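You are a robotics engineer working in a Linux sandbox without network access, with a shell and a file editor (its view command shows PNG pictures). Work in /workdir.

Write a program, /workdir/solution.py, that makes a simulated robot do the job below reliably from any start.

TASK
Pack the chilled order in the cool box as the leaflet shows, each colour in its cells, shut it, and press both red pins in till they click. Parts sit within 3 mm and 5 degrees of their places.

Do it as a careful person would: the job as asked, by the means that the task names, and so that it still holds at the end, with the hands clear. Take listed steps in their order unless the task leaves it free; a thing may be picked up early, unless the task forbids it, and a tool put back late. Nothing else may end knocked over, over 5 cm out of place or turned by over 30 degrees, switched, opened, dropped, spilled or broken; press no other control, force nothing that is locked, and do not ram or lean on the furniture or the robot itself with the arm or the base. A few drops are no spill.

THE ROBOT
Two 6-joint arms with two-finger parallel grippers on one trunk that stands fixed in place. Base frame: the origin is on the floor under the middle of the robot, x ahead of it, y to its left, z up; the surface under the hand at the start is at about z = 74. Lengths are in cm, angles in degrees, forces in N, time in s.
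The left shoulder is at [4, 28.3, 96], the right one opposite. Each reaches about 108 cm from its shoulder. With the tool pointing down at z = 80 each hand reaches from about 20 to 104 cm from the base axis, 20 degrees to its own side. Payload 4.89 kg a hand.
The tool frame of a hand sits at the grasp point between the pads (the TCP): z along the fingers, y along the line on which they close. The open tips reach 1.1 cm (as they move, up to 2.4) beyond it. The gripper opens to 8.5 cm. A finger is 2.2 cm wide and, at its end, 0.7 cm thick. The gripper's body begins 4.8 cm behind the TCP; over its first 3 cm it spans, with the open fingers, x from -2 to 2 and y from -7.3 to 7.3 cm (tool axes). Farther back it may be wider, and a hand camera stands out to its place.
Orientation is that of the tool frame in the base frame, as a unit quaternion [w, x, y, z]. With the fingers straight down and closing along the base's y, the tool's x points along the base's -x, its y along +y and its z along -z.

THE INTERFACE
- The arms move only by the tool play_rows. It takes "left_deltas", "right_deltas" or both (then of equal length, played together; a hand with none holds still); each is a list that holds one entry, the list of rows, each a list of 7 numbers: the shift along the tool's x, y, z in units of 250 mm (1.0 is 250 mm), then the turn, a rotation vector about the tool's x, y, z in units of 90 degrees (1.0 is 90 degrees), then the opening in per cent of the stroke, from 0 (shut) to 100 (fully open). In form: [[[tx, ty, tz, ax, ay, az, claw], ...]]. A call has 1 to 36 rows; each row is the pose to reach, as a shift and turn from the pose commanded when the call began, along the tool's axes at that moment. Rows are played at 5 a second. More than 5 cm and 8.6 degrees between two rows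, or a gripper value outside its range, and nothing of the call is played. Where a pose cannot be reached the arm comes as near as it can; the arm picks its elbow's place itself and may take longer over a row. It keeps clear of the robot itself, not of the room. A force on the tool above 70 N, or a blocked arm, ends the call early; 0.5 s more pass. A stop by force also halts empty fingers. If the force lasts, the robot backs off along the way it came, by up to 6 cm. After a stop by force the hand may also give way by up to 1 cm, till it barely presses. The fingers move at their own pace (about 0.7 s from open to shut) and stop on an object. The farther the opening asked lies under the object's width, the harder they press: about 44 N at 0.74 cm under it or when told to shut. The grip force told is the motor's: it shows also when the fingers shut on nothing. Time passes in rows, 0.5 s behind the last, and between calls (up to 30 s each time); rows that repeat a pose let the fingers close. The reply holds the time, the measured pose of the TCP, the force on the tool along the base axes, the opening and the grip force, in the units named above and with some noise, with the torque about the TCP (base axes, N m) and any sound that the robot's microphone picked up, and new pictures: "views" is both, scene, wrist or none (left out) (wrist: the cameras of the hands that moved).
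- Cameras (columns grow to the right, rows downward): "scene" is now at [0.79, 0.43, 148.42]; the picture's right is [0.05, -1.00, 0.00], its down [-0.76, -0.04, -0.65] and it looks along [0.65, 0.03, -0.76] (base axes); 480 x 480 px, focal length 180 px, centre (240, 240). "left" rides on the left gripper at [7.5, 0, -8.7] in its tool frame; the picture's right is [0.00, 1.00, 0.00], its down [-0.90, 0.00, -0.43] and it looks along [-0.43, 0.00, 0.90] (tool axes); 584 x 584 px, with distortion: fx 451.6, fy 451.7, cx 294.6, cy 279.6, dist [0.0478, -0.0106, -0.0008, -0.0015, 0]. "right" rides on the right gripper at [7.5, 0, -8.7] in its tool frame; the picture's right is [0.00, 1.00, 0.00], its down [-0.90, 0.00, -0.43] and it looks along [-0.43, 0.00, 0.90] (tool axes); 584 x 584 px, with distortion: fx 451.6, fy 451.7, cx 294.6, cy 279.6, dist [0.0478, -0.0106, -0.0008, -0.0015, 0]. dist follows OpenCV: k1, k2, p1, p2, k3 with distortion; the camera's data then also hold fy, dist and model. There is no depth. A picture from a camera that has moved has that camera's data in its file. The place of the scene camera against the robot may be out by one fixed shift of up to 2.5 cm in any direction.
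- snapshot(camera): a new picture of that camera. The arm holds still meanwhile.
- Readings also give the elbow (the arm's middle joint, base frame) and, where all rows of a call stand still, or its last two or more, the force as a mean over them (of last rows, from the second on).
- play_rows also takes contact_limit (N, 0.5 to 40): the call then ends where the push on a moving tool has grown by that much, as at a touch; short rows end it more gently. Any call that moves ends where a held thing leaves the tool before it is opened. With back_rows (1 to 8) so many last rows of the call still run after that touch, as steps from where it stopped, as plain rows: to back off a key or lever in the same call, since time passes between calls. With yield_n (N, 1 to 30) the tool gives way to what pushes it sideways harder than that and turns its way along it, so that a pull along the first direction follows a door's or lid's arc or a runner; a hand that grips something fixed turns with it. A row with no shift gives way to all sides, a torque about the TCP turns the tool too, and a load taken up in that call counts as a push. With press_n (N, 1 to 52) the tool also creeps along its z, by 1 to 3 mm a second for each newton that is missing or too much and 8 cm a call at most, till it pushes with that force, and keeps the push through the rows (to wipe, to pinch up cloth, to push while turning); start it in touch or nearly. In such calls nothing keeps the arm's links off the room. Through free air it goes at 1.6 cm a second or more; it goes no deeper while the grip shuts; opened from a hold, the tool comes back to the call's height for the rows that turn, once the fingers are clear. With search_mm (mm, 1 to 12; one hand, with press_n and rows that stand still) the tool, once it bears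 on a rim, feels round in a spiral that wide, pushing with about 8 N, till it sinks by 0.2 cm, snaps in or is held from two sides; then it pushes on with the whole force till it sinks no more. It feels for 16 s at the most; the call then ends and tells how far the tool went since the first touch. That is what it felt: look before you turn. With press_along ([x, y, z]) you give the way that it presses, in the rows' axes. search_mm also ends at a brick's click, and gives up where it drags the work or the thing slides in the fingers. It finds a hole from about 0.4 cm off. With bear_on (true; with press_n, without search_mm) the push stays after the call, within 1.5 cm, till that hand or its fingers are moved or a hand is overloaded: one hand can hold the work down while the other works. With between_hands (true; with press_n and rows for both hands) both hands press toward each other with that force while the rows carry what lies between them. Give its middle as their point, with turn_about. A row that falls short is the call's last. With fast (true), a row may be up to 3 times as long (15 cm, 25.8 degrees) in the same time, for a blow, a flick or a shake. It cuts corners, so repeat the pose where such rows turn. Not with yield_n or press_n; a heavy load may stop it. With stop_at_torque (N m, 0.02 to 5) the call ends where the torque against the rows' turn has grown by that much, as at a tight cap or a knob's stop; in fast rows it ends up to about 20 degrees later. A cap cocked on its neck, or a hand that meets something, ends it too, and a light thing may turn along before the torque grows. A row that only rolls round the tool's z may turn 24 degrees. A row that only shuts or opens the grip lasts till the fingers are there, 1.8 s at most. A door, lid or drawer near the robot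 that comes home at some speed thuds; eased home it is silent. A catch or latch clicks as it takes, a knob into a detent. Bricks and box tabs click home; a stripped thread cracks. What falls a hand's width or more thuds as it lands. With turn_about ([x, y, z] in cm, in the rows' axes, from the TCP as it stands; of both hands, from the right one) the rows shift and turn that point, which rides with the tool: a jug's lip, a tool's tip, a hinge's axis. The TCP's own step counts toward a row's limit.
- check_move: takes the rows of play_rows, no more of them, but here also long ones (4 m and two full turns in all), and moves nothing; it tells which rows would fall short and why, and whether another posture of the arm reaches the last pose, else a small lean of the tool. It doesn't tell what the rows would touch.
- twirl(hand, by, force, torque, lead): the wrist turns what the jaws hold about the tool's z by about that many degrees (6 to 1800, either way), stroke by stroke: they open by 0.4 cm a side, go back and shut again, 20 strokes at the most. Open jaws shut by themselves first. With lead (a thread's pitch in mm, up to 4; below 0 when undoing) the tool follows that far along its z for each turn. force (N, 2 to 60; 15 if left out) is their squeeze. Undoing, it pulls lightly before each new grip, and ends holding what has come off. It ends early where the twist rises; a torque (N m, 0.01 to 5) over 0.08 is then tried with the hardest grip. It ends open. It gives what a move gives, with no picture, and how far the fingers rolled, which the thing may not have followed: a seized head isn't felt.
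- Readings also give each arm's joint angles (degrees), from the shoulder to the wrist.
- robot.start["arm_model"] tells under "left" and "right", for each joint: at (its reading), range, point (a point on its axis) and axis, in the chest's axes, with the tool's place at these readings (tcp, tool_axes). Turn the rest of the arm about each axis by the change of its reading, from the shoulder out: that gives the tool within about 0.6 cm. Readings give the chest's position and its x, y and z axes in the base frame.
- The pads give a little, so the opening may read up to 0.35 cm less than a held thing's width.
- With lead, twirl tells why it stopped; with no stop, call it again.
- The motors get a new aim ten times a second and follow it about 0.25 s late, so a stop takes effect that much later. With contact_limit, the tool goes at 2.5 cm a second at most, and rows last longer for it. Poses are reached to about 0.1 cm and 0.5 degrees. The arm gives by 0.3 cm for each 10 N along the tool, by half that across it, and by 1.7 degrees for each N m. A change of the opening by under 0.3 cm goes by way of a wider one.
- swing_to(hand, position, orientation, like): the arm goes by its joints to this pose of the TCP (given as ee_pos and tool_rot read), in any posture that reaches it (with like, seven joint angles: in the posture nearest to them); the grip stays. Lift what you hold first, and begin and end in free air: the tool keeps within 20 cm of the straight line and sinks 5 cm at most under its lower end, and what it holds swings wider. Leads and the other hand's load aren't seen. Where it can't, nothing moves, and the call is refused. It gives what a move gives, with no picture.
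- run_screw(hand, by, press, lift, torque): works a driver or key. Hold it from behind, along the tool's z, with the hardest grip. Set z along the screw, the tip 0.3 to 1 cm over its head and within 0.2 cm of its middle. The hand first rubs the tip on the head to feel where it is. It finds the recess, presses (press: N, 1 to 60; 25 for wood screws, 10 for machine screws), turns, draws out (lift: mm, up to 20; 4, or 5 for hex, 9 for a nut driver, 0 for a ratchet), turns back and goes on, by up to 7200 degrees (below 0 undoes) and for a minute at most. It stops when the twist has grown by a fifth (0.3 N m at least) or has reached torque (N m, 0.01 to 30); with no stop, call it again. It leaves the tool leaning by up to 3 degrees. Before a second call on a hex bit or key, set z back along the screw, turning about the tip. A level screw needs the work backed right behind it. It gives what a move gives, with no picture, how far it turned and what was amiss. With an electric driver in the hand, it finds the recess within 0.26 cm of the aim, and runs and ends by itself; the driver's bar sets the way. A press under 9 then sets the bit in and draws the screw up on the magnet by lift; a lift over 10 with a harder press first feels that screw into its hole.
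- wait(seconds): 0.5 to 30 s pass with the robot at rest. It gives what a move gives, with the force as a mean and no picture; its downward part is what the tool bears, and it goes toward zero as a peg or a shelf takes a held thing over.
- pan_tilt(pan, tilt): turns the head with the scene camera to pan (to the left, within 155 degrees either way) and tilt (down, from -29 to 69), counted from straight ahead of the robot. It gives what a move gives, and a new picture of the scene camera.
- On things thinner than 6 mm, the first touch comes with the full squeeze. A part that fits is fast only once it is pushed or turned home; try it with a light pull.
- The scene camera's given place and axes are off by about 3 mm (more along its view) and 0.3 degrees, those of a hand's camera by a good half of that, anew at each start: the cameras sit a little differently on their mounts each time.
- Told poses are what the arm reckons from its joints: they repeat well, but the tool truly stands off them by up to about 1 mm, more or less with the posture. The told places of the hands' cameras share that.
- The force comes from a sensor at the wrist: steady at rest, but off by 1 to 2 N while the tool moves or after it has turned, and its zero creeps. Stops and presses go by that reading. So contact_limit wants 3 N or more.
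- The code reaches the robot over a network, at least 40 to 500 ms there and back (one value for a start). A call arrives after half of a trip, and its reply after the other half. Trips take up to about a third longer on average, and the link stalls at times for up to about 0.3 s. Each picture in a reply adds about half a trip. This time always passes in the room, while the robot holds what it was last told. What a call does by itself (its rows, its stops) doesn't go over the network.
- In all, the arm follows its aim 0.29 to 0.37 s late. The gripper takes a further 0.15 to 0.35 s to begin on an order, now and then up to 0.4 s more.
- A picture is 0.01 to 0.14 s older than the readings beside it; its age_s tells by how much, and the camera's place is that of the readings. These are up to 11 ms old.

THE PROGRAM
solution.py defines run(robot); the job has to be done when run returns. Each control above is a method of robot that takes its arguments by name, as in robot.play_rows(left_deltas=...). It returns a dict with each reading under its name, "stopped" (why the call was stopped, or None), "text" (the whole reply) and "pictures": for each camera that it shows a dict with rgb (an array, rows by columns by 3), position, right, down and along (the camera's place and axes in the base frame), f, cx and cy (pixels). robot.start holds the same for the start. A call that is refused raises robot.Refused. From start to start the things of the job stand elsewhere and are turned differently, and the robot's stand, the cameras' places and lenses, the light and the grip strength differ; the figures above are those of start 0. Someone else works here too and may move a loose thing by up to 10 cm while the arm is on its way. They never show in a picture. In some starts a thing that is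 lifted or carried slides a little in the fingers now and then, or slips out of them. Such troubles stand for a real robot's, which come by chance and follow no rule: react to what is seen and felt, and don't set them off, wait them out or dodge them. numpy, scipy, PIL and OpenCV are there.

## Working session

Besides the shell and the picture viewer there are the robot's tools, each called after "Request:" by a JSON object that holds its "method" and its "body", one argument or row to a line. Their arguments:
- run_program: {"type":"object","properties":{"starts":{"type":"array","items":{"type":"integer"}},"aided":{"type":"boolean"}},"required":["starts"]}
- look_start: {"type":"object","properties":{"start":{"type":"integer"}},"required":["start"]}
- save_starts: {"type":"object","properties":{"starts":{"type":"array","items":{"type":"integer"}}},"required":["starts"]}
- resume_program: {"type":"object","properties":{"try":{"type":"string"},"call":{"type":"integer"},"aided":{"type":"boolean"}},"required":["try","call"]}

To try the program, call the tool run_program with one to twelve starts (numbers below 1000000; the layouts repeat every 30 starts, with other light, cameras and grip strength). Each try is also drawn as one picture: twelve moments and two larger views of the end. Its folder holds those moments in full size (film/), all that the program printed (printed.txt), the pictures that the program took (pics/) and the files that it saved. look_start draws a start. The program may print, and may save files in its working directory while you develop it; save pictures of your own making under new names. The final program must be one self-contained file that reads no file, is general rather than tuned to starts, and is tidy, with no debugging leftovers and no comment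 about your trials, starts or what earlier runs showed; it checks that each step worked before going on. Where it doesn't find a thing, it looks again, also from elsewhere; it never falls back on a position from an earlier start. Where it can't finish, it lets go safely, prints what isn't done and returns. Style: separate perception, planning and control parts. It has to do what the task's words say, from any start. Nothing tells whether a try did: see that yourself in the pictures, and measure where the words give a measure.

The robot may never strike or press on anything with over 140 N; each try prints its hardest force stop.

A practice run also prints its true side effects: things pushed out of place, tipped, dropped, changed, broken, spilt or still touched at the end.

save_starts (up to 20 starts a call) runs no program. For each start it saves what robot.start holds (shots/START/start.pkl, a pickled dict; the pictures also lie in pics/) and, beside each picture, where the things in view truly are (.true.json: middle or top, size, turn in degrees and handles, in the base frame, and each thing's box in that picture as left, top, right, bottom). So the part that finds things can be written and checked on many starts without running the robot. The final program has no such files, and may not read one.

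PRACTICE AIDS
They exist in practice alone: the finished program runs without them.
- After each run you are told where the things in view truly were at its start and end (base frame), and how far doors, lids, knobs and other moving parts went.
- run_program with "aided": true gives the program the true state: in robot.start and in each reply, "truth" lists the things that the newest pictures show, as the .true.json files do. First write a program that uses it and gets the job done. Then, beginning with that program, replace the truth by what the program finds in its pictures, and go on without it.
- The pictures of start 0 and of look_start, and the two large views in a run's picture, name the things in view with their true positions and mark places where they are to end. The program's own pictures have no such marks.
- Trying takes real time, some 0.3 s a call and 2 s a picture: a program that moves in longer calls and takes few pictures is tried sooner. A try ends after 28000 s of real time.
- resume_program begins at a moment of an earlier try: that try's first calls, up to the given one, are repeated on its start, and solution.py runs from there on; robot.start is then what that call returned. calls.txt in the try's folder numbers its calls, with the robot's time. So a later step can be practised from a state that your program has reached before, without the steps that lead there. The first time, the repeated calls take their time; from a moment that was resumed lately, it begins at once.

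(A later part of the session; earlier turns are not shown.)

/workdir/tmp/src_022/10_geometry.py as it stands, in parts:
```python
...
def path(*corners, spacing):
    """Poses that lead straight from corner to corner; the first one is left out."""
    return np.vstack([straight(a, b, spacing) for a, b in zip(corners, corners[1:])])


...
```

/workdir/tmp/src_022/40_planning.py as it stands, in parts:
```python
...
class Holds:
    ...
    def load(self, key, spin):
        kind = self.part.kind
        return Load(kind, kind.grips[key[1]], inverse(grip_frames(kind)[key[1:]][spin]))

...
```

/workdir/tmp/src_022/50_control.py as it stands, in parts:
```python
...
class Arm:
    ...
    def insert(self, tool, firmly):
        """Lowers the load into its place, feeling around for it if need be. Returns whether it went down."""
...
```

View /workdir/runs/022_start51/film.png

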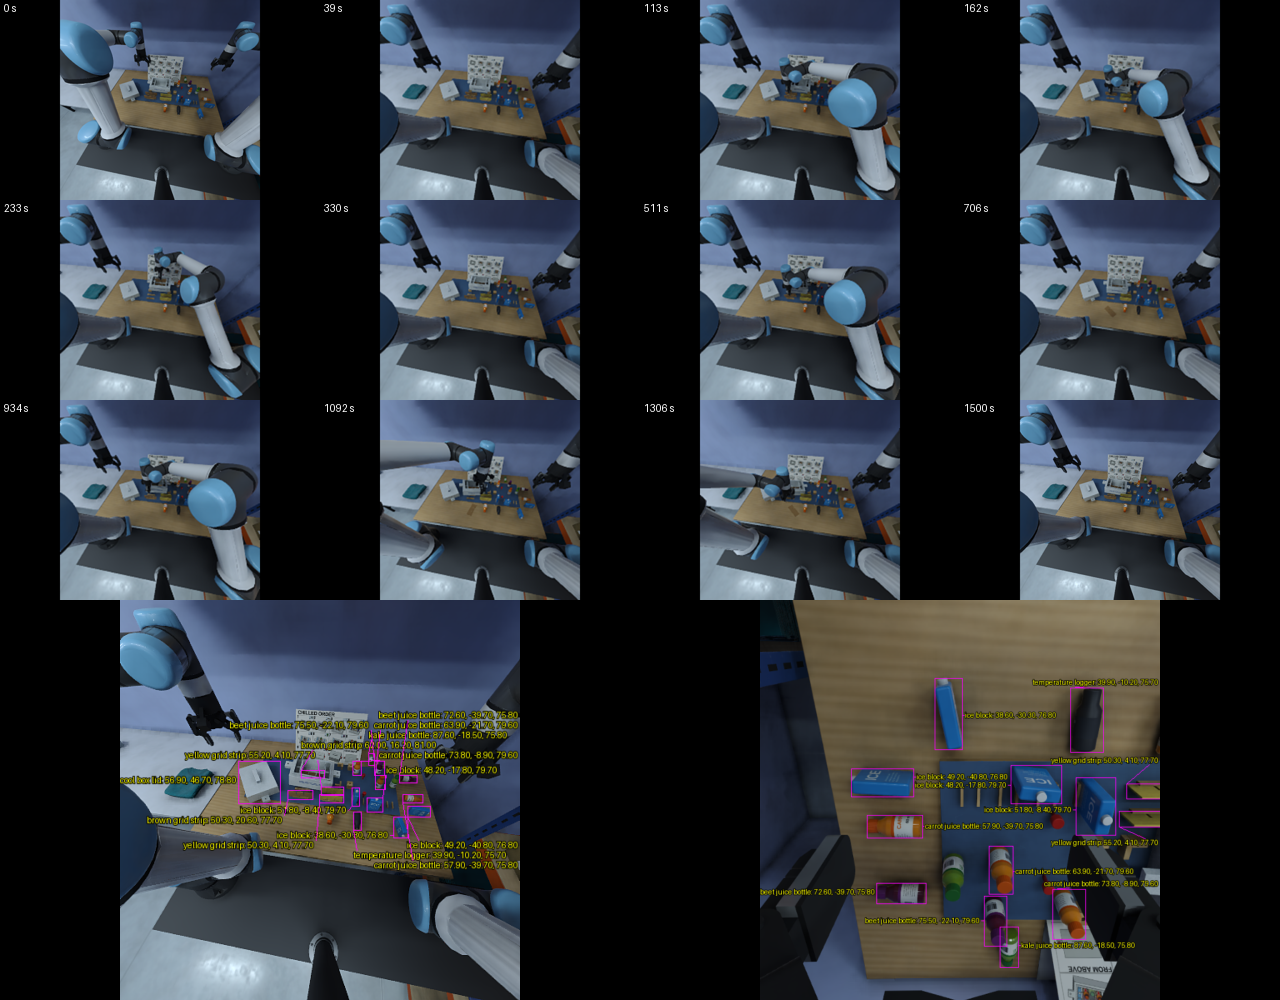

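```bash
cd /workdir; cat runs/022_start51/printed.txt | head -60; sed -n 20,60p runs/022_start51/calls.txt; grep -n "def withdraw" -A32 src/60_job.py
```

```text
Looking again, as the right arm fell short.
Looking again, as the right hand met something in its way.
Looking again, as the left hand met something in its way.
Looking again, as the brown strip has turned in the fingers.
Looking again, as the left arm stopped: stopped in row 2 (left hand): the force on the tool passed its limit at 70 N (the readings are from after the stop); the commanded pose is now the measured one.
Looking again, as the left arm stopped: stopped in row 1 (left hand): the force on the tool passed its limit at 70 N (the readings are from after the stop); the commanded pose is now the measured one.
Looking again, as the left arm stopped: stopped in row 3 (left hand): the force on the tool passed its limit at 70 N (the readings are from after the stop); the commanded pose is now the measured one.
Looking again, as the left hand met something in its way.
Looking again, as the right hand met something in its way.
Looking again, as the brown strip has moved.
Looking again, as the right hand met something in its way.
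Looking again, as the brown strip is not where it was.
Looking again, as the left arm stopped: stopped in row 1 (left hand): the force on the tool passed its limit at 70 N (the readings are from after the stop); the commanded pose is now the measured one.
Looking again, as the left hand met something in its way.
Giving up, as no move brings the next part into its place. Not done: 1 x brown strip to put in place, 2 x yellow strip to put in place, 4 x ice block to put in place, 1 x temperature logger to put in place, 2 x kale juice to put in place, 2 x beet juice to put in place, 4 x carrot juice to put in place, 1 x lid to put in place, 2 x pin to put in place, 2 x pin to press.
20 67.2 s play_rows
21 71.0 s play_rows
22 73.4 s play_rows
23 76.8 s play_rows
24 79.5 s play_rows
25 113.2 s play_rows
26 116.6 s play_rows
27 119.0 s play_rows
28 121.0 s play_rows
29 123.9 s play_rows
30 126.0 s play_rows
31 127.9 s play_rows
32 129.6 s play_rows
33 133.7 s play_rows
34 135.0 s play_rows
35 139.9 s play_rows
36 144.6 s play_rows
37 146.8 s play_rows
38 151.1 s play_rows
39 152.4 s play_rows
40 154.7 s play_rows
41 156.8 s play_rows
42 160.1 s play_rows
43 162.3 s play_rows
44 164.2 s play_rows
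45 167.2 s play_rows
46 169.3 s play_rows
47 171.1 s play_rows
48 172.8 s play_rows
49 177.0 s play_rows
50 178.3 s play_rows
51 183.2 s play_rows
52 187.9 s play_rows
53 190.5 s play_rows
54 192.6 s play_rows
55 193.9 s play_rows
56 195.5 s play_rows
57 197.2 s play_rows
58 201.4 s play_rows
59 202.7 s play_rows
60 207.6 s play_rows
66:    def withdraw(self, arm, extra=0):
67-        """Raises the hand from wherever it is until it can travel freely, and by so many cm more."""
68-        poses = lifted(arm.side, arm.tool, np.arange(0.0, 30.0))
69-        gaps = self.planner.gaps(arm.side, poses, arm.spread, self.planner.transit_bodies(), arm.load)
70-        free = np.flatnonzero(gaps > 1.0)
71-        if len(free) and len(rest := poses[1:free[0] + 1 + extra]):
72-            arm.follow(rest)
73-
74-    # ---- looking
75-
76-    def look(self, arm, point, distance, like, avoid=()):
77-        """A list with a view of the point, which is empty if the hand cannot get one."""
78-        tool = self.planner.viewpoint(arm.side, point, distance, like, avoid)
79-        arm.opening = STROKE
80-        try:
81-            return [] if tool is None else [self.travel(arm, tool)]
82-        except NoWay:
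83-            return []
84-
85-    def looks(self, arm, listed, turned=0):
86-        return [view for point, distance, heading in listed for view in self.look(
87-            arm, apply(self.scene.station, [point])[0], distance, turn("z", heading + turned) @ POINTING_DOWN)]
88-
89-    def find_box(self, arm):
90-        for heading in (0, -40, 40, 0):
91-            for view in self.looks(arm, [((-3, 0, 82), 34, heading)]):
92-                self.scene.station, confirmed = locate_box(view, self.scene.station)
93-                if confirmed > 0.85:
94-                    return
95-        raise Trouble("the cool box is not to be made out")
96-
97-    def calibrate(self, arm):
98-        views = []
```

View /tmp/x.png

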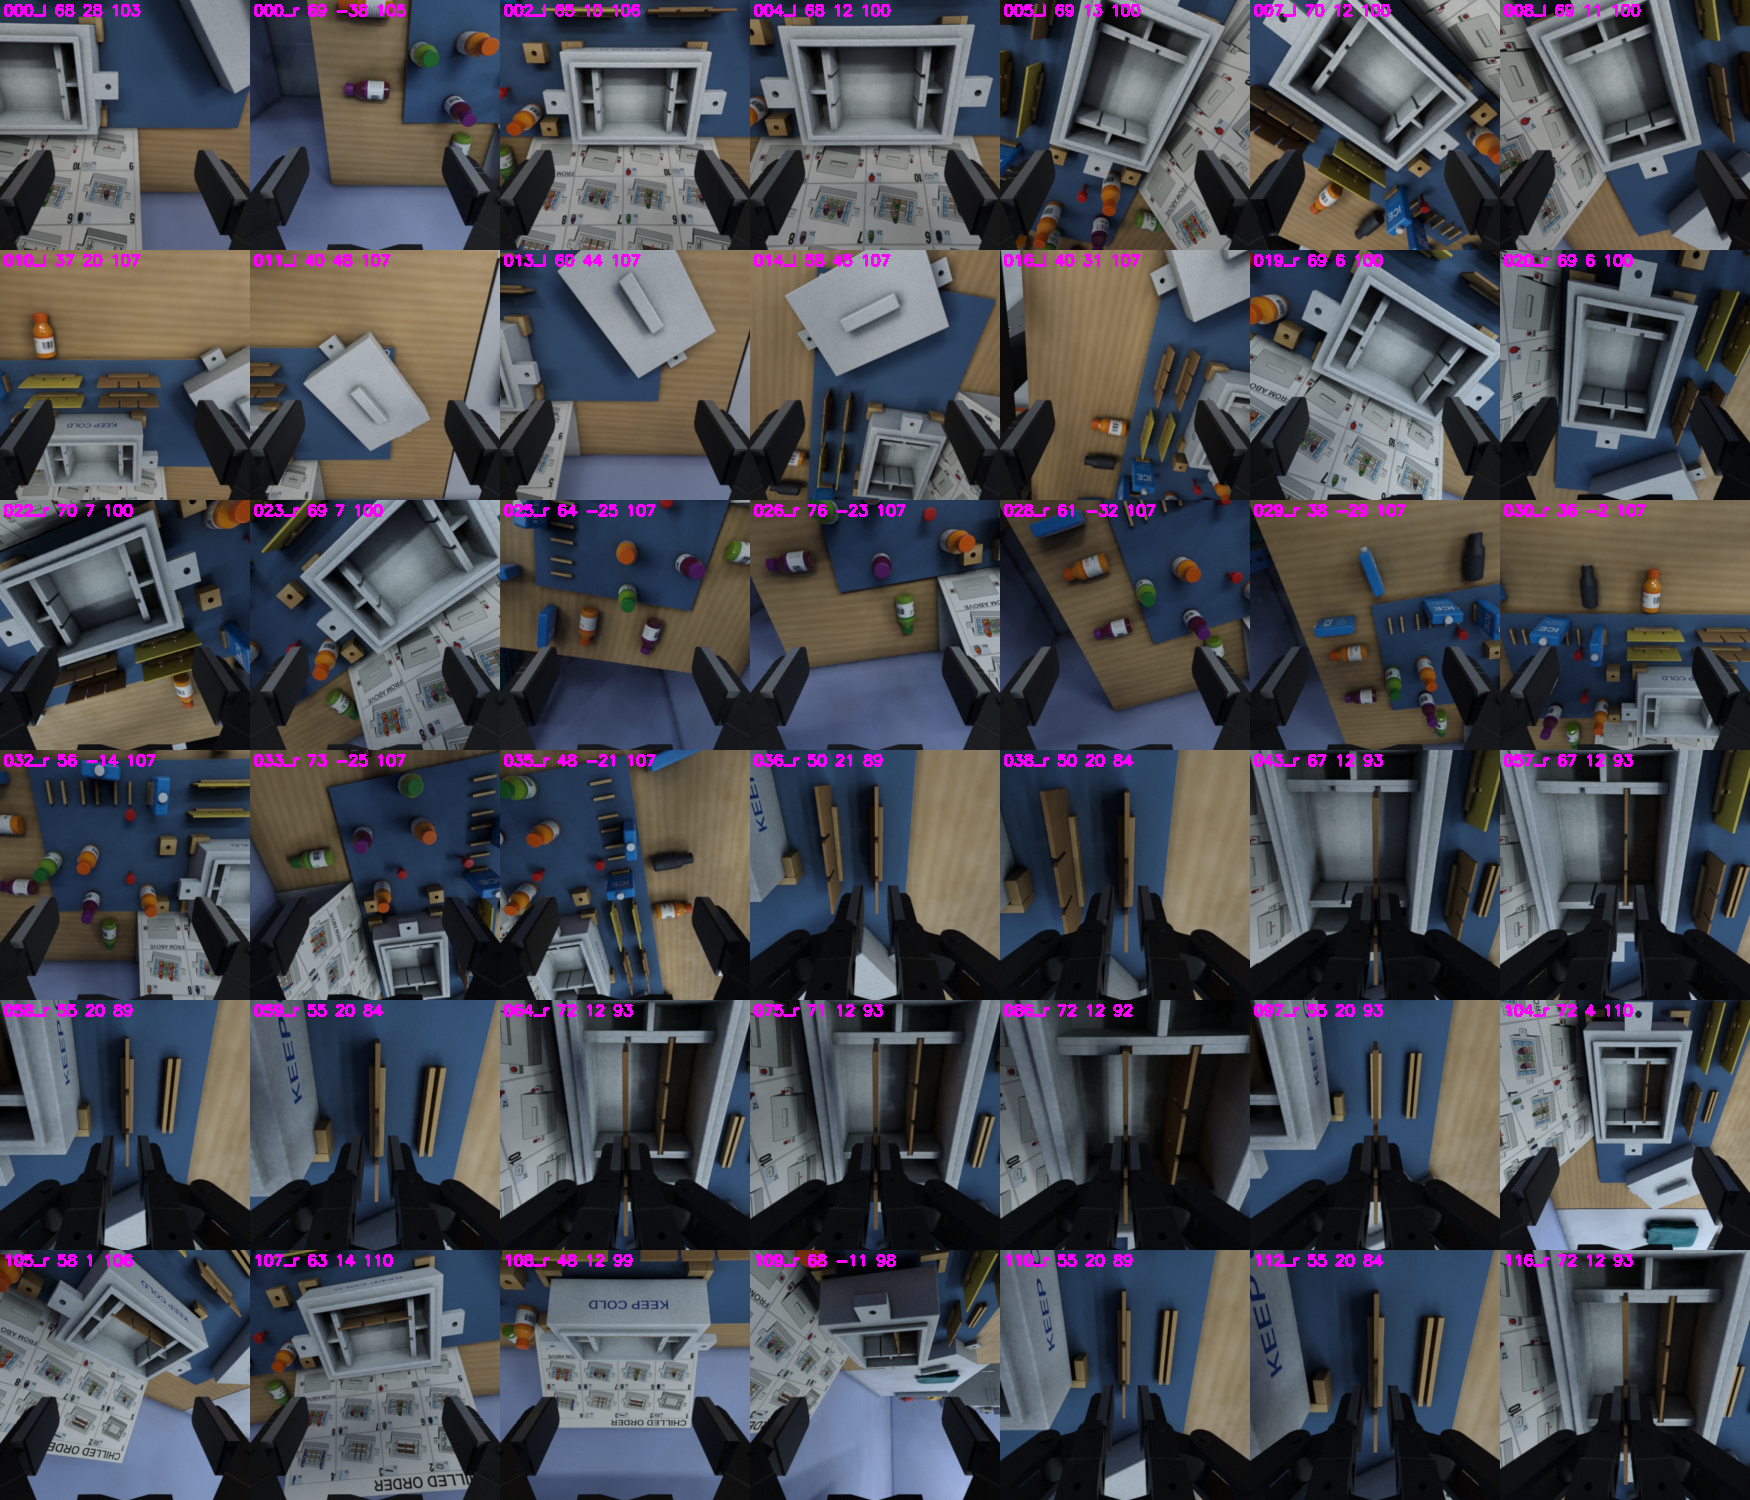

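```bash
cd /workdir; cat src/50_control.py
```

```text
# ======================================================================================
# Control: one arm with its gripper and camera
# ======================================================================================

MOST_ROWS = 36
TOUCH, FIRM = 5.0, 11.0             # pushes that end a descent and that seat a part
LEVELLING, CLICK_PUSH = 14.0, 38.0  # pushes that square a strip in the fingers and that press a pin home
STUCK = 20.0                        # the pull at which a fallen part counts as caught
SEATED = 0.6                        # how much higher than reckoned a part may rest and yet be down


class Arm:
    """Moves one arm and keeps its latest readings."""

    def __init__(self, robot, side):
        self.robot, self.side = robot, side
        self.opening = STROKE   # as asked for
        self.load = None
        self.camera = Camera()
        self.read(robot.start)

    @property
    def spread(self):
        """How far apart the fingers are, or soon will be."""
        return self.opening if self.load is None else self.load.grip.width

    def read(self, reply):
        w, x, y, z = reply[f"{self.side}_tool_rot"]
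        self.tool = shift(*reply[f"{self.side}_ee_pos"])
        self.tool[:3, :3] = Rotation.from_quat([x, y, z, w]).as_matrix()
        self.joints = np.delete(reply[f"{self.side}_joint angles"], 2)
        self.force = np.array(reply[f"{self.side}_contact_force"])
        self.width = reply[f"{self.side}_grip_width"]
        self.reply = reply

    def play(self, poses, look=False, **options):
        """Plays the tool poses as rows. Returns whether a touch that was asked for ended them."""
        batches = np.array_split(poses, -(-len(poses) // MOST_ROWS))
        for batch in batches:
            steps = [step_of(inverse(self.tool) @ pose) for pose in batch]
            rows = [[*map(float, step[:3] / 25), *map(float, step[3:] / (np.pi / 2)), 100 * self.opening / STROKE]
                    for step in steps]
            if look and batch is batches[-1]:
                options["views"] = "wrist"
            try:
                self.read(self.robot.play_rows(**{f"{self.side}_deltas": [rows]}, **options))
            except self.robot.Refused as refusal:
                raise Trouble(f"the {self.side} arm refused to move: {refusal}")
            if self.load is not None and self.width < self.load.grip.width / 2:
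                name, self.load = self.load.kind.name, None
                raise Trouble(f"the {name} slipped out of the fingers")
            stopped = self.reply["stopped"]
            if stopped and ("as much as was asked" in stopped or "search_mm" in options):
                return True
            if stopped:
                raise Trouble(f"the {self.side} arm stopped: {stopped}")
        return False

    def follow(self, poses, look=False, **options):
        """Plays poses that lead through free air."""
        if self.play([*poses, *[poses[-1]] * (1 + look)], look, **options):
            raise Trouble(f"the {self.side} hand met something in its way")
        if np.linalg.norm(self.tool[:3, 3] - poses[-1][:3, 3]) > 1.0:
            raise Trouble(f"the {self.side} arm fell short")

    def glide(self, *corners, spacing=2.0, **options):
        """Goes straight from corner to corner."""
        self.follow(path(self.tool, *corners, spacing=spacing), **options)

    def approach(self, *corners, look=False):
        """Glides in among things, ready to stop at a touch."""
        self.glide(*corners, spacing=1.0, look=look, contact_limit=FIRM)

    def feel(self, start, end, spacing, limit=TOUCH):
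        """Goes slowly along a line. Returns whether the tool touched something on the way."""
        return self.play([*straight(self.tool, start), *straight(start, end, spacing)], contact_limit=limit)

    def sink(self, height, limit, spacing=0.25):
        """Goes straight down toward a height. Returns whether the tool touched something on the way."""
        return self.feel(self.tool, at_height(self.tool, height), spacing, limit)

    def set_fingers(self, opening):
        self.opening = opening
        self.play([self.tool] * 3)

    def grip(self, load):
        """Shuts the fingers on a part. If that goes wrong, they open again."""
        opening = self.opening
        try:
            self.set_fingers(0.0)
            if not max(load.grip.width - 0.6, load.grip.width / 2) < self.width < load.grip.span + 0.3:
                raise Trouble(f"the fingers did not close on the {load.kind.name}")
        except Trouble:
            self.set_fingers(opening)
            raise
        self.load = load

    def release(self, opening):
        self.load = None
        self.set_fingers(opening)

    def back_off(self, distance):
        self.glide(self.tool @ shift(z=-distance))

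    def view(self):
        """The picture that came with the last move, or else a new one."""
        pictures = self.reply.pop("pictures", None) or {}
        if self.side not in pictures:
            pictures = self.robot.snapshot(camera=self.side)["pictures"]
        return View(pictures[self.side], self.camera, self.tool, self.width)

    def push(self, height):
        """Presses straight down toward a height and lets up again. Returns how low the tool got and what was heard."""
        self.sink(height, CLICK_PUSH, 0.15)
        lowest, heard = self.tool[2, 3], self.reply.get("heard") or ""
        self.play(straight(self.tool, moved(self.tool, STANDOFF * UP), 1.0))
        return lowest, heard

    def sweep(self, offset, bearing):
        """Goes sideways as far as nothing resists firmly; if asked to, the fingertips bear lightly downward."""
        start = moved(self.tool, -0.12 * bearing * UP)
        self.play(straight(start, moved(start, offset), 0.5), contact_limit=FIRM)

    def insert(self, tool, firmly):
        """Lowers the load into its place, feeling around for it if need be. Returns whether it went down."""
        height = tool[2, 3]
        self.feel(at_height(tool, self.tool[2, 3]), at_height(tool, height - 0.9), 0.25)
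        if self.tool[2, 3] > height + SEATED:
            self.sink(height - 0.9, FIRM)
        if self.tool[2, 3] > height + SEATED:
            self.play([self.tool] * 3, press_n=FIRM, search_mm=3.0, press_along=(-UP @ self.tool[:3, :3]).tolist())
        elif firmly:
            self.sink(self.tool[2, 3] - 0.8, FIRM)
        return abs(self.tool[2, 3] - height) < SEATED

    def thread(self, tool, offset):
        """Works a strip into its place. Returns whether it went down.

        It is first pressed onto the ledge at the offset, which squares it in the fingers and tells its height."""
        in_hand, beside = self.load.in_hand, moved(tool, offset)
        self.approach(moved(beside, 1.5 * UP))
        self.sink(beside[2, 3] - 1.5, LEVELLING, 0.15)
        higher = self.tool[2, 3] - beside[2, 3] - 0.05
        if abs(higher) > 1.0:
            return False
        home, mouth = tool[2, 3] + higher, moved(tool, (offset[2] + higher) * UP)
        way = mouth @ in_hand @ threading(self.load.kind.shape.high[0]) @ inverse(in_hand)
        self.glide(moved(self.tool, 1.2 * UP), moved(way[0], 0.6 * UP))
        self.play(way)
        if self.force[2] > LEVELLING or self.sink(mouth[2, 3] - 1.8, TOUCH, 0.15):
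            return False
        self.sink(home - 0.9, FIRM)
        if self.tool[2, 3] > home + SEATED:     # it has caught where the strips cross
            self.play(self.tool @ in_hand @ swaying(0.2, 0.4) @ inverse(in_hand))
            self.sink(home - 0.9, FIRM)
        return abs(self.tool[2, 3] - home) < SEATED
```

```bash
cd /workdir; head -c 29000 src/60_job.py
```

```text
# ======================================================================================
# The job
# ======================================================================================

# Looks as (point in the station frame, distance, heading of the hand).
BOX_LOOKS = {"left": [((0, 0, 82), 28, heading) for heading in (0, -70, -140, 70)],
             "right": [((0, -5, 82), 28, heading) for heading in (30, 100, 160, -40)]}
TABLE_LOOKS = {"left": [((x, y, BOARD_Z), 42, heading) for x, y, heading in (
                   (-27, 8, 0), (-24, 36, 0), (-4, 32, 0), (-10, 28, -80), (-28, 14, -80))],
               "right": [((x, y, BOARD_Z), 42, heading) for x, y, heading in (
                   (-4, -42, -80), (12, -36, -10), (-4, -46, -20), (-26, -42, -10), (-28, -14, 0), (-8, -26, 0),
                   (4, -32, 80), (-20, -28, 80))]}
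WIDE_LOOKS = {side: [((x, s * y, BOARD_Z), 42, 0) for x, y in (
                  (-36, 8), (-36, 28), (-36, 48), (-14, 48), (10, 48), (10, 28), (-14, 28), (-14, 8))]
              for side, s in SIDES.items()}
CLOSE_LOOKS = 5                                 # at a spot where something went wrong
MOST_IDLE_MOVES = 20                            # in a row without a part getting packed
MOST_FAILURES = 7                               # in a row


def find_station(robot):
    """The station's rough pose as the head's camera sees it, or None."""
    picture = robot.start["pictures"]["scene"]
    for pan, tilt in ((0, 45), (-20, 40), (20, 40), (0, 30)):
        station, share = locate_station(View(picture, Camera()))
        if share > 0.5:
            return station
        picture = robot.pan_tilt(pan=pan, tilt=tilt)["pictures"]["scene"]
    return None


class Packer:
    """Does the job, step by step."""

    def __init__(self, robot, station):
        self.arms = {side: Arm(robot, side) for side in SIDES}
        self.scene = Scene(station)
        self.planner = Planner(self.scene)
        self.headings = cycle((40, -40, 90, -90, 0))    # each search of the table is turned differently
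        self.pressed = []

    # ---- getting about

    def go(self, arm, joints, look=False):
        other = self.arms[opposite(arm.side)]
        berth = arm_balls(other.side, other.joints)
        arm.follow(self.planner.route(arm.side, arm.joints, joints, arm.spread, berth, arm.load), look)

    def park(self, arm):
        if np.abs(arm.joints - PARKED[arm.side]).max() > 3.0:
            arm.opening = STROKE if arm.load is None else arm.opening
            self.go(arm, PARKED[arm.side])

    def travel(self, arm, tool):
        """Takes the hand to a pose above the things on the table and returns the view from there."""
        self.park(self.arms[opposite(arm.side)])
        self.go(arm, arm_joints(arm.side, tool), look=True)
        return arm.view()

    def way_out(self, arm, tool, opening, load=None, without=None, lengthwise=False):
        way = self.planner.way_out(arm.side, tool, opening, load, without, lengthwise)
        if way is None:
            raise Trouble(f"the {arm.side} hand has no room")
        return way

    def withdraw(self, arm, extra=0):
        """Raises the hand from wherever it is until it can travel freely, and by so many cm more."""
        poses = lifted(arm.side, arm.tool, np.arange(0.0, 30.0))
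        gaps = self.planner.gaps(arm.side, poses, arm.spread, self.planner.transit_bodies(), arm.load)
        free = np.flatnonzero(gaps > 1.0)
        if len(free) and len(rest := poses[1:free[0] + 1 + extra]):
            arm.follow(rest)

    # ---- looking

    def look(self, arm, point, distance, like, avoid=()):
        """A list with a view of the point, which is empty if the hand cannot get one."""
        tool = self.planner.viewpoint(arm.side, point, distance, like, avoid)
        arm.opening = STROKE
        try:
            return [] if tool is None else [self.travel(arm, tool)]
        except NoWay:
            return []

    def looks(self, arm, listed, turned=0):
        return [view for point, distance, heading in listed for view in self.look(
            arm, apply(self.scene.station, [point])[0], distance, turn("z", heading + turned) @ POINTING_DOWN)]

    def find_box(self, arm):
        for heading in (0, -40, 40, 0):
            for view in self.looks(arm, [((-3, 0, 82), 34, heading)]):
                self.scene.station, confirmed = locate_box(view, self.scene.station)
                if confirmed > 0.85:
                    return
        raise Trouble("the cool box is not to be made out")

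    def calibrate(self, arm):
        views = []
        for turned in (0, 30, -30):
            views += self.looks(arm, BOX_LOOKS[arm.side], turned)
            if len(views) > 2:
                station, confirmed = calibrate(views, self.scene.station)
                if confirmed > 0.8:
                    return station, views
        raise Trouble(f"the {arm.side} hand's camera does not agree with itself")

    def survey(self, views):
        """Brings the parts up to date from the views, and looks all over the table as long as any are missing."""
        update_parts(self.scene, views)
        for _ in range(2):
            turned = next(self.headings)
            for side in ("right", "left"):
                if any(self.scene.missing(kind) for kind, _ in LEAFLET):
                    views = views + self.looks(self.arms[side], WIDE_LOOKS[side], turned)
                    update_parts(self.scene, views)

    def look_around(self, point):
        """Looks anew at the things around a point, from several sides."""
        views = []
        nearest_first = sorted(self.arms.values(), key=lambda arm: np.linalg.norm(arm.tool[:2, 3] - point[:2]))
        for arm, _ in product(nearest_first, range(CLOSE_LOOKS)):
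            if len(views) < CLOSE_LOOKS:
                views += self.look(arm, point, 38, arm.tool, [point - view.eye for view in views])
        update_station(self.scene, views)
        self.survey(views)
        note_seated(self.scene, views)

    # ---- handling

    def aim_at(self, part, views):
        """Measures the part anew. It is trouble if it is not where the plan has it."""
        pose = measure_part(self.scene, part, views)
        if pose is None:
            self.scene.parts.remove(part)
            raise Trouble(f"the {part.kind.name} is not where it was")
        change, part.pose = part.displacement(pose), pose
        if change > 0.7:
            raise Trouble(f"the {part.kind.name} has moved")

    def reach_for(self, move):
        """Brings the fingers to just short of a part, measuring it on the way. Returns the corners of the way back."""
        arm, part = self.arms[move.side], move.part
        _, top = self.way_out(arm, move.grasp, arm.opening, None, part, move.lengthwise)
        views = [self.travel(arm, top)]
        self.aim_at(part, views)
        arm.approach(standoff(move.grasp, move.lengthwise), look=True)
        self.aim_at(part, views + [arm.view()])
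        return standoff(move.grasp, move.lengthwise), top

    def pick(self, move):
        arm, part, load = self.arms[move.side], move.part, move.load
        opening = arm.opening = self.planner.opening(arm.side, move.grasp, load.grip, part, move.lengthwise)
        corner, top = self.reach_for(move)
        way = (corner, top) if move.target is None else self.way_out(arm, move.grasp, load.grip.width, load, part)
        if load.grip.depth < 0.2:       # so shallow a grip needs the fingertips right on the ground
            arm.feel(corner, moved(move.grasp, -0.4 * UP), 0.2)
        else:
            arm.feel(corner, move.grasp, 0.5)
        if arm.tool[2, 3] > move.grasp[2, 3] + 0.3:
            arm.glide(corner)
            raise Trouble(f"the fingers met something on the way to the {part.kind.name}")
        arm.grip(load)
        self.scene.parts.remove(part)
        if not part.is_fallen:
            arm.glide(*way, spacing=1.2)
        elif arm.play(self.planner.ease_out(arm.side, arm.tool, way, load), contact_limit=STUCK):
            arm.release(opening)
            raise Trouble(f"the {part.kind.name} is caught")

    def shove(self, move):
        """Slides a part with shut fingers."""
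        arm, offset = self.arms[move.side], move.target[:3, 3] - move.part.pose[:3, 3]
        arm.opening = 0.0
        corner, _ = self.reach_for(move)
        on_top = move.part.distance(apply(move.grasp, [(0.0, 0.0, fingertip(0.0))]) - 0.5 * UP)[0] < 0.3
        arm.sweep(offset, arm.feel(corner, moved(move.grasp, -0.4 * on_top * UP), 0.2))
        self.scene.parts.remove(move.part)
        arm.glide(standoff(arm.tool, move.lengthwise))

    def hand_over(self, move):
        """Passes the load to the other hand."""
        giver, taker, taken = self.arms[move.side], self.arms[opposite(move.side)], move.taken_over
        views = [self.travel(giver, move.delivery)]
        taker.opening = TAKER_OPENING
        self.go(taker, arm_joints(taker.side, move.target @ inverse(taken.in_hand) @ shift(z=-TAKER_BACK)), look=True)
        start = taker.tool
        pose = measure_offered(views + [taker.view()], Part(taken.kind, giver.tool @ move.load.in_hand))
        grasp = pose @ inverse(taken.in_hand)
        try:
            taker.approach(grasp @ shift(z=-STANDOFF))
            if taker.feel(taker.tool, grasp, 0.5):
                raise Trouble(f"the fingers met something on the way to the {taken.kind.name}")
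            taker.grip(taken)
            giver.release(move.load.grip.width + WIDE_PLAY)
            giver.back_off(GIVER_BACK)
        finally:
            taker.glide(start)

    def hover(self, move):
        """Carries the load to just over its target. Returns the tool's pose at the target, and the one to leave by."""
        arm, scene, load = self.arms[move.side], self.scene, self.arms[move.side].load
        _, top = self.way_out(arm, move.target @ inverse(load.in_hand), arm.spread, load)
        view = self.travel(arm, top)
        in_hand = measure_load(view, load.kind, load.grip, load.in_hand, move.part.tilt)
        if in_hand is not None:
            arm.load = load = Load(load.kind, load.grip, in_hand)
        elif move.place is not None:
            raise Trouble(f"the {load.kind.name} has turned in the fingers")
        tool = move.target @ inverse(load.in_hand)
        landmark = scene.landmark(load.kind, move.target)
        if landmark is not None:
            tool = measure_landmark(scene, view, landmark, Body(load.kind.shape, arm.tool @ load.in_hand)) @ tool
        corner = moved(tool, upright_rise(scene, load.kind, move.target) * UP)
        arm.approach(at_height(corner, max(corner[2, 3], top[2, 3] - 1.0)), corner)
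        return tool, top

    def lower(self, move, tool):
        """Lowers the load from over its target. Returns whether it went down."""
        arm, kind = self.arms[move.side], move.part.kind
        if self.scene.landmark(kind, move.target) is None:
            arm.sink(tool[2, 3] - 2.0, TOUCH)
            return True
        if kind in STRIPS and move.place is not None:
            return arm.thread(tool, ledge(self.scene, arm.side, kind, move.target))
        return arm.insert(tool, firmly=kind in (*STRIPS, LID))

    def place(self, move):
        """Puts the load down at its target and checks that a packed part sits right."""
        arm, part = self.arms[move.side], Part(move.part.kind, move.target)
        for _ in range(3):
            tool, top = self.hover(move)
            if self.lower(move, tool):
                break
            self.withdraw(arm)
        else:
            raise Trouble(f"the {part.kind.name} did not go down into its place")
        arm.release(self.planner.opening(arm.side, arm.tool, move.load.grip, part))
        self.scene.parts.append(part)
        arm.glide(standoff(arm.tool), top, look=move.place is not None)
        if move.place is not None and not is_seated(self.scene, part, [arm.view()]):
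            raise Trouble(f"the {part.kind.name} does not sit right")
        part.place = move.place

    def let_go(self, arm):
        """Lowers the load, however it hangs, until it touches, on a free spot if there is a way to one."""
        with suppress(Trouble):
            self.withdraw(arm, extra=4)
            self.travel(arm, self.planner.over_free_spot(arm.side, arm.load))
        if arm.load is not None:
            arm.sink(TABLE_Z, TOUCH, 0.5)
            arm.release(arm.load.grip.span + WIDE_PLAY)
        self.withdraw(arm)

    def free_hand(self, arm):
        """Raises the hand; what it holds is set down out of the way."""
        self.withdraw(arm)
        with suppress(Trouble):
            if arm.load is not None:
                self.place(self.planner.move_aside(arm.side, arm.load))
        if arm.load is not None:
            self.let_go(arm)

    def carry_out(self, move):
        if move.load.grip is None:
            self.shove(move)
            return
        self.pick(move)
        if move.target is None:
            self.let_go(self.arms[move.side])
        elif move.taken_over is None:
            self.place(move)
        else:
            self.hand_over(move)
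            self.place(self.planner.move_aside(opposite(move.side), move.taken_over))

    def recover(self, point):
        """Frees the hands after a setback and looks at what has become of the things around a point."""
        for arm in sorted(self.arms.values(), key=lambda arm: arm.load is None):
            self.free_hand(arm)
        self.look_around(self.scene.top(point))

    def press(self, pin):
        """Presses a pin home with shut fingers."""
        side, tool = self.planner.press_pose(pin)
        arm, home = self.arms[side], tool[2, 3] - PIN_TRAVEL
        arm.opening = 0.0
        _, top = self.way_out(arm, tool, 0.0, None, pin)
        self.travel(arm, top)
        for beyond in (0.8, 1.3):
            arm.approach(moved(tool, 1.3 * UP))
            lowest, heard = arm.push(home - beyond)
            if "snap" in heard or "click" in heard:
                break
        arm.glide(top)
        if abs(lowest - home) > 0.25:
            raise Trouble("a pin did not click home")
        pin.pose = moved(pin.pose, -PIN_TRAVEL * UP)
        self.pressed.append(pin)

    # ---- the steps of the job

    def prepare(self):
        """Finds the box, tunes both hands' cameras on it and finds all the parts."""
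        left, right = self.arms.values()
        self.park(right)
        self.find_box(left)
        stations, views = [], []
        for arm in (left, right):
            station, box_views = self.calibrate(arm)
            stations.append(station)
            views += box_views + self.looks(arm, TABLE_LOOKS[arm.side])
        self.scene.station = twist(np.mean([step_of(station) for station in stations], axis=0))
        self.survey(views)

    def pack(self):
        """Brings the parts into their places in the leaflet's order."""
        failures, idle_moves, unsure_spot = 0, 0, None
        while idle_moves < MOST_IDLE_MOVES:
            move, idle_moves = None, idle_moves + 1
            try:
                if unsure_spot is not None:
                    self.recover(unsure_spot)
                    unsure_spot = None
                if self.scene.next_kind() is None:
                    return
                move = self.planner.next_move(self.scene.next_kind(), failures)
                self.carry_out(move)
                failures, idle_moves = 0, idle_moves * (move.place is None)
                if move.is_rough:
                    unsure_spot = self.take_note(move, repeated=idle_moves > 1)
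            except Trouble as trouble:
                failures += 1
                if failures >= MOST_FAILURES:
                    raise
                print(f"Looking again, as {trouble}.")
                if unsure_spot is None:
                    unsure_spot = self.take_note(move, repeated=idle_moves > 1)
        raise Trouble("no move brings the next part into its place")

    def take_note(self, move, repeated):
        """Draws the lesson from a failed or rough move, or from there being none. Returns where to look."""
        if move is None:
            doubtful = self.scene.loose(self.scene.next_kind())[:1]
            self.scene.parts = self.scene.without(doubtful).parts
            return doubtful[0].middle if doubtful else self.scene.station[:3, 3]
        if repeated:
            self.planner.spoilt += [move.grasp, move.delivery]
        return self.arms[move.side].tool[:3, 3]

    def press_pins(self):
        for pin in [part for part in self.scene.parts if part.kind is PIN]:
            self.press(pin)

    def finish(self):
        """Leaves both hands empty and clear of everything."""
        for step, arm in product((self.free_hand, self.park), self.arms.values()):
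            with suppress(Trouble):
                step(arm)

    def undone(self):
        steps = [f"{len(self.scene.open_places(kind))} x {kind.name} to put in place"
                 for kind, _ in LEAFLET if self.scene.open_places(kind)]
        return steps + [f"{len(PIN_HOLDERS) - len(self.pressed)} x pin to press"]


def run(robot):
    station = find_station(robot)
    if station is None:
        print("Nothing is done, as the cool box is not to be seen.")
        return
    packer = Packer(robot, station)
    try:
        packer.prepare()
        packer.pack()
        packer.press_pins()
        print("The order is packed, the lid is on and both pins are home.")
    except Trouble as trouble:
        print(f"Giving up, as {trouble}. Not done: {', '.join(packer.undone())}.")
    packer.finish()
```

```bash
cd /workdir; . dev/env.sh; cat /tmp/h.py; ls runs/022_start51/ runs/022_start51/pics | head -150 | tr '\n' ' '; sed -n 60,135p runs/022_start51/calls.txt | tr '\n' ';'; python3 - <<'E'
import sys; sys.path.insert(0,'/tmp')
import cv2,glob,numpy as np,json
fs=sorted(glob.glob('runs/022_start51/pics/*.png'))
sel=[f for f in fs if int(f.split('/')[-1][:3]) in (43,57,59,64,75,86,97) or 112<=int(f.split('/')[-1][:3])<=150][:12]
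ims=[]
for f in sel:
    im=cv2.imread(f); j=json.load(open(f[:-4]+'.json'))
    cv2.putText(im,f.split('/')[-1]+' '+str(np.round(j['position'],2)),(5,20),0,0.6,(255,0,255),2); ims.append(cv2.resize(im,(500,500)))
while len(ims)%4: ims.append(np.zeros_like(ims[0]))
cv2.imwrite('/tmp/y.png',np.vstack([np.hstack(ims[i:i+4]) for i in range(0,len(ims),4)]))
E
grep -n "def threading" -A22 src/40_planning.py; grep -n "def swaying" -A12 src/40_planning.py; grep -n "def ledge" -A18 src/40_planning.py; grep -n "def lifted" -A14 src/40_planning.py; grep -n "def settled" -A14 src/*.py; grep -n "settled" src/*.py
```

```text
import sys; sys.path.insert(0,'/workdir/dev')
from rec import *
import glob,json,cv2
def tool(f):
    p=json.load(open(f[:-3]+'json')); return S.told_pose(p)@S.inverse(S.CAMERA_MOUNT)
def files(r): return sorted([f for f in glob.glob(f'/workdir/runs/{r}/pics/*.png') if 'scene' not in f],key=lambda f:int(f.split('/')[-1].split('_')[0]))
if __name__=='__main__':
    for f in files('022_start45')[-3:]:
        T=tool(f); print(f[-14:],T[:3,3].round(1),T[:3,2].round(2),S.arm_joints('right',T).round(0))
    L=S.lifted('right',T,np.arange(30.)); print(L[:,:3,3].round(1)[:6],len(L))
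    F=files('022_start51'); ims=[]
    for f in F[:42]:
        im=cv2.resize(np.array(Image.open(f).convert('RGB')),(250,250),interpolation=cv2.INTER_AREA); T=tool(f)
        cv2.putText(im,f.split('/')[-1][:5]+' %.0f %.0f %.0f'%tuple(T[:3,3]),(3,15),0,0.5,(255,0,255),2); ims.append(im)
    grid(ims,7,'x')
runs/022_start51/: calls.txt film film.png pics printed.txt solution.py  runs/022_start51/pics: 000_left.json 000_left.png 000_right.json 000_right.png 000_scene.json 000_scene.png 002_left.json 002_left.png 004_left.json 004_left.png 005_left.json 005_left.png 007_left.json 007_left.png 008_left.json 008_left.png 010_left.json 010_left.png 011_left.json 011_left.png 013_left.json 013_left.png 014_left.json 014_left.png 016_left.json 016_left.png 019_right.json 019_right.png 020_right.json 020_right.png 022_right.json 022_right.png 023_right.json 023_right.png 025_right.json 025_right.png 026_right.json 026_right.png 028_right.json 028_right.png 029_right.json 029_right.png 030_right.json 030_right.png 032_right.json 032_right.png 033_right.json 033_right.png 035_right.json 035_right.png 036_right.json 036_right.png 038_right.json 038_right.png 043_right.json 043_right.png 057_right.json 057_right.png 058_right.json 058_right.png 059_right.json 059_right.png 064_right.json 064_right.png 075_right.json 075_right.png 086_right.json 086_right.png 097_right.json 097_right.png 104_right.json 104_right.png 105_right.json 105_right.png 107_right.json 107_right.png 108_right.json 108_right.png 109_right.json 109_right.png 110_right.json 110_right.png 112_right.json 112_right.png 116_right.json 116_right.png 121_right.json 121_right.png 128_right.json 128_right.png 129_right.json 129_right.png 130_right.json 130_right.png 131_right.json 131_right.png 132_right.json 132_right.png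 135_left.json 135_left.png 136_left.json 136_left.png 140_left.json 140_left.png 145_left.json 145_left.png 153_left.json 153_left.png 154_left.json 154_left.png 155_left.json 155_left.png 156_left.json 156_left.png 157_left.json 157_left.png 160_right.json 160_right.png 161_right.json 161_right.png 165_right.json 165_right.png 175_right.json 175_right.png 184_right.json 184_right.png 185_right.json 185_right.png 192_right.json 192_right.png 199_right.json 199_right.png 205_right.json 205_right.png 211_right.json 211_right.png 212_right.json 212_right.png 213_right.json 213_right.png 214_right.json 60 207.6 s play_rows;61 212.3 s play_rows;62 215.0 s play_rows;63 217.1 s play_rows;64 218.4 s play_rows;65 219.8 s play_rows;66 221.5 s play_rows;67 226.6 s play_rows;68 227.9 s play_rows;69 232.8 s play_rows;70 237.4 s play_rows;71 239.6 s play_rows;72 240.7 s play_rows;73 242.8 s play_rows;74 247.0 s play_rows;75 250.7 s play_rows;76 252.6 s play_rows;77 254.3 s play_rows;78 256.6 s play_rows;79 259.1 s play_rows;80 261.9 s play_rows;81 264.7 s play_rows;82 267.8 s play_rows;83 272.2 s play_rows;84 276.3 s play_rows;85 279.5 s play_rows;86 281.8 s play_rows;87 283.4 s play_rows;88 286.3 s play_rows;89 288.5 s play_rows;90 290.2 s play_rows;91 291.8 s play_rows;92 293.1 s play_rows;93 295.5 s play_rows;94 299.7 s play_rows;95 303.4 s play_rows;96 305.1 s play_rows;97 306.8 s play_rows;98 309.2 s play_rows;99 311.9 s play_rows;100 314.7 s play_rows;101 317.5 s play_rows;102 320.5 s play_rows;103 324.9 s play_rows;104 329.7 s play_rows;105 333.8 s play_rows;106 337.0 s play_rows;107 339.3 s play_rows;108 341.0 s play_rows;109 343.9 s play_rows;110 346.2 s play_rows;111 347.8 s play_rows;112 349.4 s play_rows;113 350.7 s play_rows;114 353.1 s play_rows;115 357.3 s play_rows;116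 360.0 s play_rows;117 361.6 s play_rows;118 366.8 s play_rows;119 368.5 s play_rows;120 370.8 s play_rows;121 373.5 s play_rows;122 376.5 s play_rows;123 379.3 s play_rows;124 382.1 s play_rows;125 384.9 s play_rows;126 390.9 s play_rows;127 395.7 s play_rows;128 398.9 s play_rows;129 401.3 s play_rows;130 403.2 s play_rows;131 406.1 s play_rows;132 408.4 s play_rows;133 410.2 s play_rows;134 411.9 s play_rows;135 416.6 s play_rows;152:def threading(half_length):
153-    """Poses of a strip, from one on top of a tight mouth, that wiggle one end in and then the other."""
154-    corner = half_length, 0.0, 0.0
155-    dipped = about(corner, turn("y", 4.0))
156-    first_end = shift(-0.2, 0.0, 0.25) @ swaying(0.12, 0.7) @ dipped
157-    home = [shift(x, 0.0, -0.45) @ dipped for x in (-0.1, 0.0, 0.1)]
158-    other_end = shift(0.1, 0.0, -0.45) @ about(corner, turn("z", SWAY) @ turn("y", np.linspace(4.0, 0.0, len(SWAY))))
159-    return np.array([*first_end, *home, *other_end, shift(0.05, 0.0, -0.6), shift(0.0, 0.0, -0.8)])
160-
161-
162-def slant_of(tools):
163-    """By how much the fingers are off pointing straight down."""
164-    return angle_between(tools[..., :3, 2], -UP)
165-
166-
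167-def strain(joints):
168-    """A cost for postures near the ends of the elbow's bend, the wrist's sway or the hand's roll."""
169-    bend, sway, roll = np.abs([joints[..., 2] - 90.0, joints[..., 4] - 90.0, joints[..., 5]])
170-    return (np.maximum(0.0, bend - 50.0) / 12 + np.maximum(0.0, sway - 45.0) / 15
171-            + np.maximum(0.0, roll - 155.0) / 5 + roll / 400)
172-
173-
174-@lru_cache(maxsize=None)
147:def swaying(width, depth):
148-    """Poses of a strip that sways from side to side as it sinks."""
149-    return np.array([shift(0.0, width * s, -z) for s, z in zip(SWAY, np.linspace(0.0, depth, len(SWAY)))])
150-
151-
152-def threading(half_length):
153-    """Poses of a strip, from one on top of a tight mouth, that wiggle one end in and then the other."""
154-    corner = half_length, 0.0, 0.0
155-    dipped = about(corner, turn("y", 4.0))
156-    first_end = shift(-0.2, 0.0, 0.25) @ swaying(0.12, 0.7) @ dipped
157-    home = [shift(x, 0.0, -0.45) @ dipped for x in (-0.1, 0.0, 0.1)]
158-    other_end = shift(0.1, 0.0, -0.45) @ about(corner, turn("z", SWAY) @ turn("y", np.linspace(4.0, 0.0, len(SWAY))))
159-    return np.array([*first_end, *home, *other_end, shift(0.05, 0.0, -0.6), shift(0.0, 0.0, -0.8)])
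140:def ledge(scene, side, kind, pose):
141-    """The offset from a strip's place to a ledge beside it, which is level with the mouth that its ends must enter."""
142-    x, y, _ = scene.local([pose[:3, 3]])[0]
143-    offset = (np.sign(x), 0.0, WALL_Z - FLOOR_Z) if kind is BROWN else (0.0, SIDES[side] * LIP_Y - y, LIP_Z - FLOOR_Z)
144-    return scene.station[:3, :3] @ offset
145-
146-
147-def swaying(width, depth):
148-    """Poses of a strip that sways from side to side as it sinks."""
149-    return np.array([shift(0.0, width * s, -z) for s, z in zip(SWAY, np.linspace(0.0, depth, len(SWAY)))])
150-
151-
152-def threading(half_length):
153-    """Poses of a strip, from one on top of a tight mouth, that wiggle one end in and then the other."""
154-    corner = half_length, 0.0, 0.0
155-    dipped = about(corner, turn("y", 4.0))
156-    first_end = shift(-0.2, 0.0, 0.25) @ swaying(0.12, 0.7) @ dipped
157-    home = [shift(x, 0.0, -0.45) @ dipped for x in (-0.1, 0.0, 0.1)]
158-    other_end = shift(0.1, 0.0, -0.45) @ about(corner, turn("z", SWAY) @ turn("y", np.linspace(4.0, 0.0, len(SWAY))))
123:def lifted(side, tool, rises):
124-    """The pose raised by each amount, and drawn in toward the shoulder as far as the arm's reach demands.
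125-
126-    Those that the arm cannot reach even so are left out."""
127-    inward = unit((shoulder(side) - tool[:3, 3]) * (1, 1, 0))
128-    options = np.tile(tool, (len(rises), 9, 1, 1))
129-    options[..., :3, 3] += np.multiply.outer(rises, UP + np.outer(np.linspace(0, 1, 9), inward))
130-    reachable = ~np.isnan(arm_joints(side, options)[..., 0])
131-    return options[np.arange(len(rises)), reachable.argmax(axis=1)][reachable.any(axis=1)]
132-
133-
134-def standoff(tool, lengthwise=False):
135-    """The pose from which open fingers close in on a part: as nearly straight above as their slant allows."""
136-    closing = tool[:3, 1]
137-    return tool @ shift(z=-2 * STANDOFF) if lengthwise else moved(tool, STANDOFF * unit(UP - closing[2] * closing))
src/20_models.py:358:    def settled(self, part):
src/20_models.py-359-        """The part's pose, raised if a slight error of measurement has sunk it into the board or the table."""
src/20_models.py-360-        sunk = self.surface(part.middle) - part.bounds[0][2]
src/20_models.py-361-        return moved(part.pose, sunk * UP) if 0.0 < sunk < 0.2 else part.pose
src/20_models.py-362-
src/20_models.py-363-    def top(self, point):
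src/20_models.py-364-        """The point straight under or over the given one that lies on top of all that is known there."""
src/20_models.py-365-        tops = [high[2] for low, high in (body.bounds for body in self.screens())
src/20_models.py-366-                if np.all((low < point)[:2] & (point < high)[:2])]
src/20_models.py-367-        return np.r_[point[:2], max(tops, default=BOARD_Z)]
src/20_models.py-368-
src/20_models.py-369-    def may_bear(self, points, surface):
src/20_models.py-370-        """Whether things roughly over these points could rest on a surface of that height."""
src/20_models.py-371-        return self.off_board(points) * (1 if surface == BOARD_Z else -1) < 1.5
src/20_models.py-372-
src/20_models.py:358:    def settled(self, part):
src/30_perception.py:452:            found.append(Part(kind, self.scene.settled(Part(kind, sighting.pose))))
src/30_perception.py:546:    return scene.settled(found) if confirmed > 0.45 and bare < 0.1 + 0.4 * shown else None
src/40_planning.py:375:            queue, settled = [(0, (0,))], set()
src/40_planning.py:379:                if way[-1] in settled or len(way) > 1 and gap(sweep(side, nodes[way[-2]], nodes[way[-1]])) < margin:
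src/40_planning.py:384:                settled.add(way[-1])
src/40_planning.py:386:                          for k in range(len(nodes)) if k not in settled]
```

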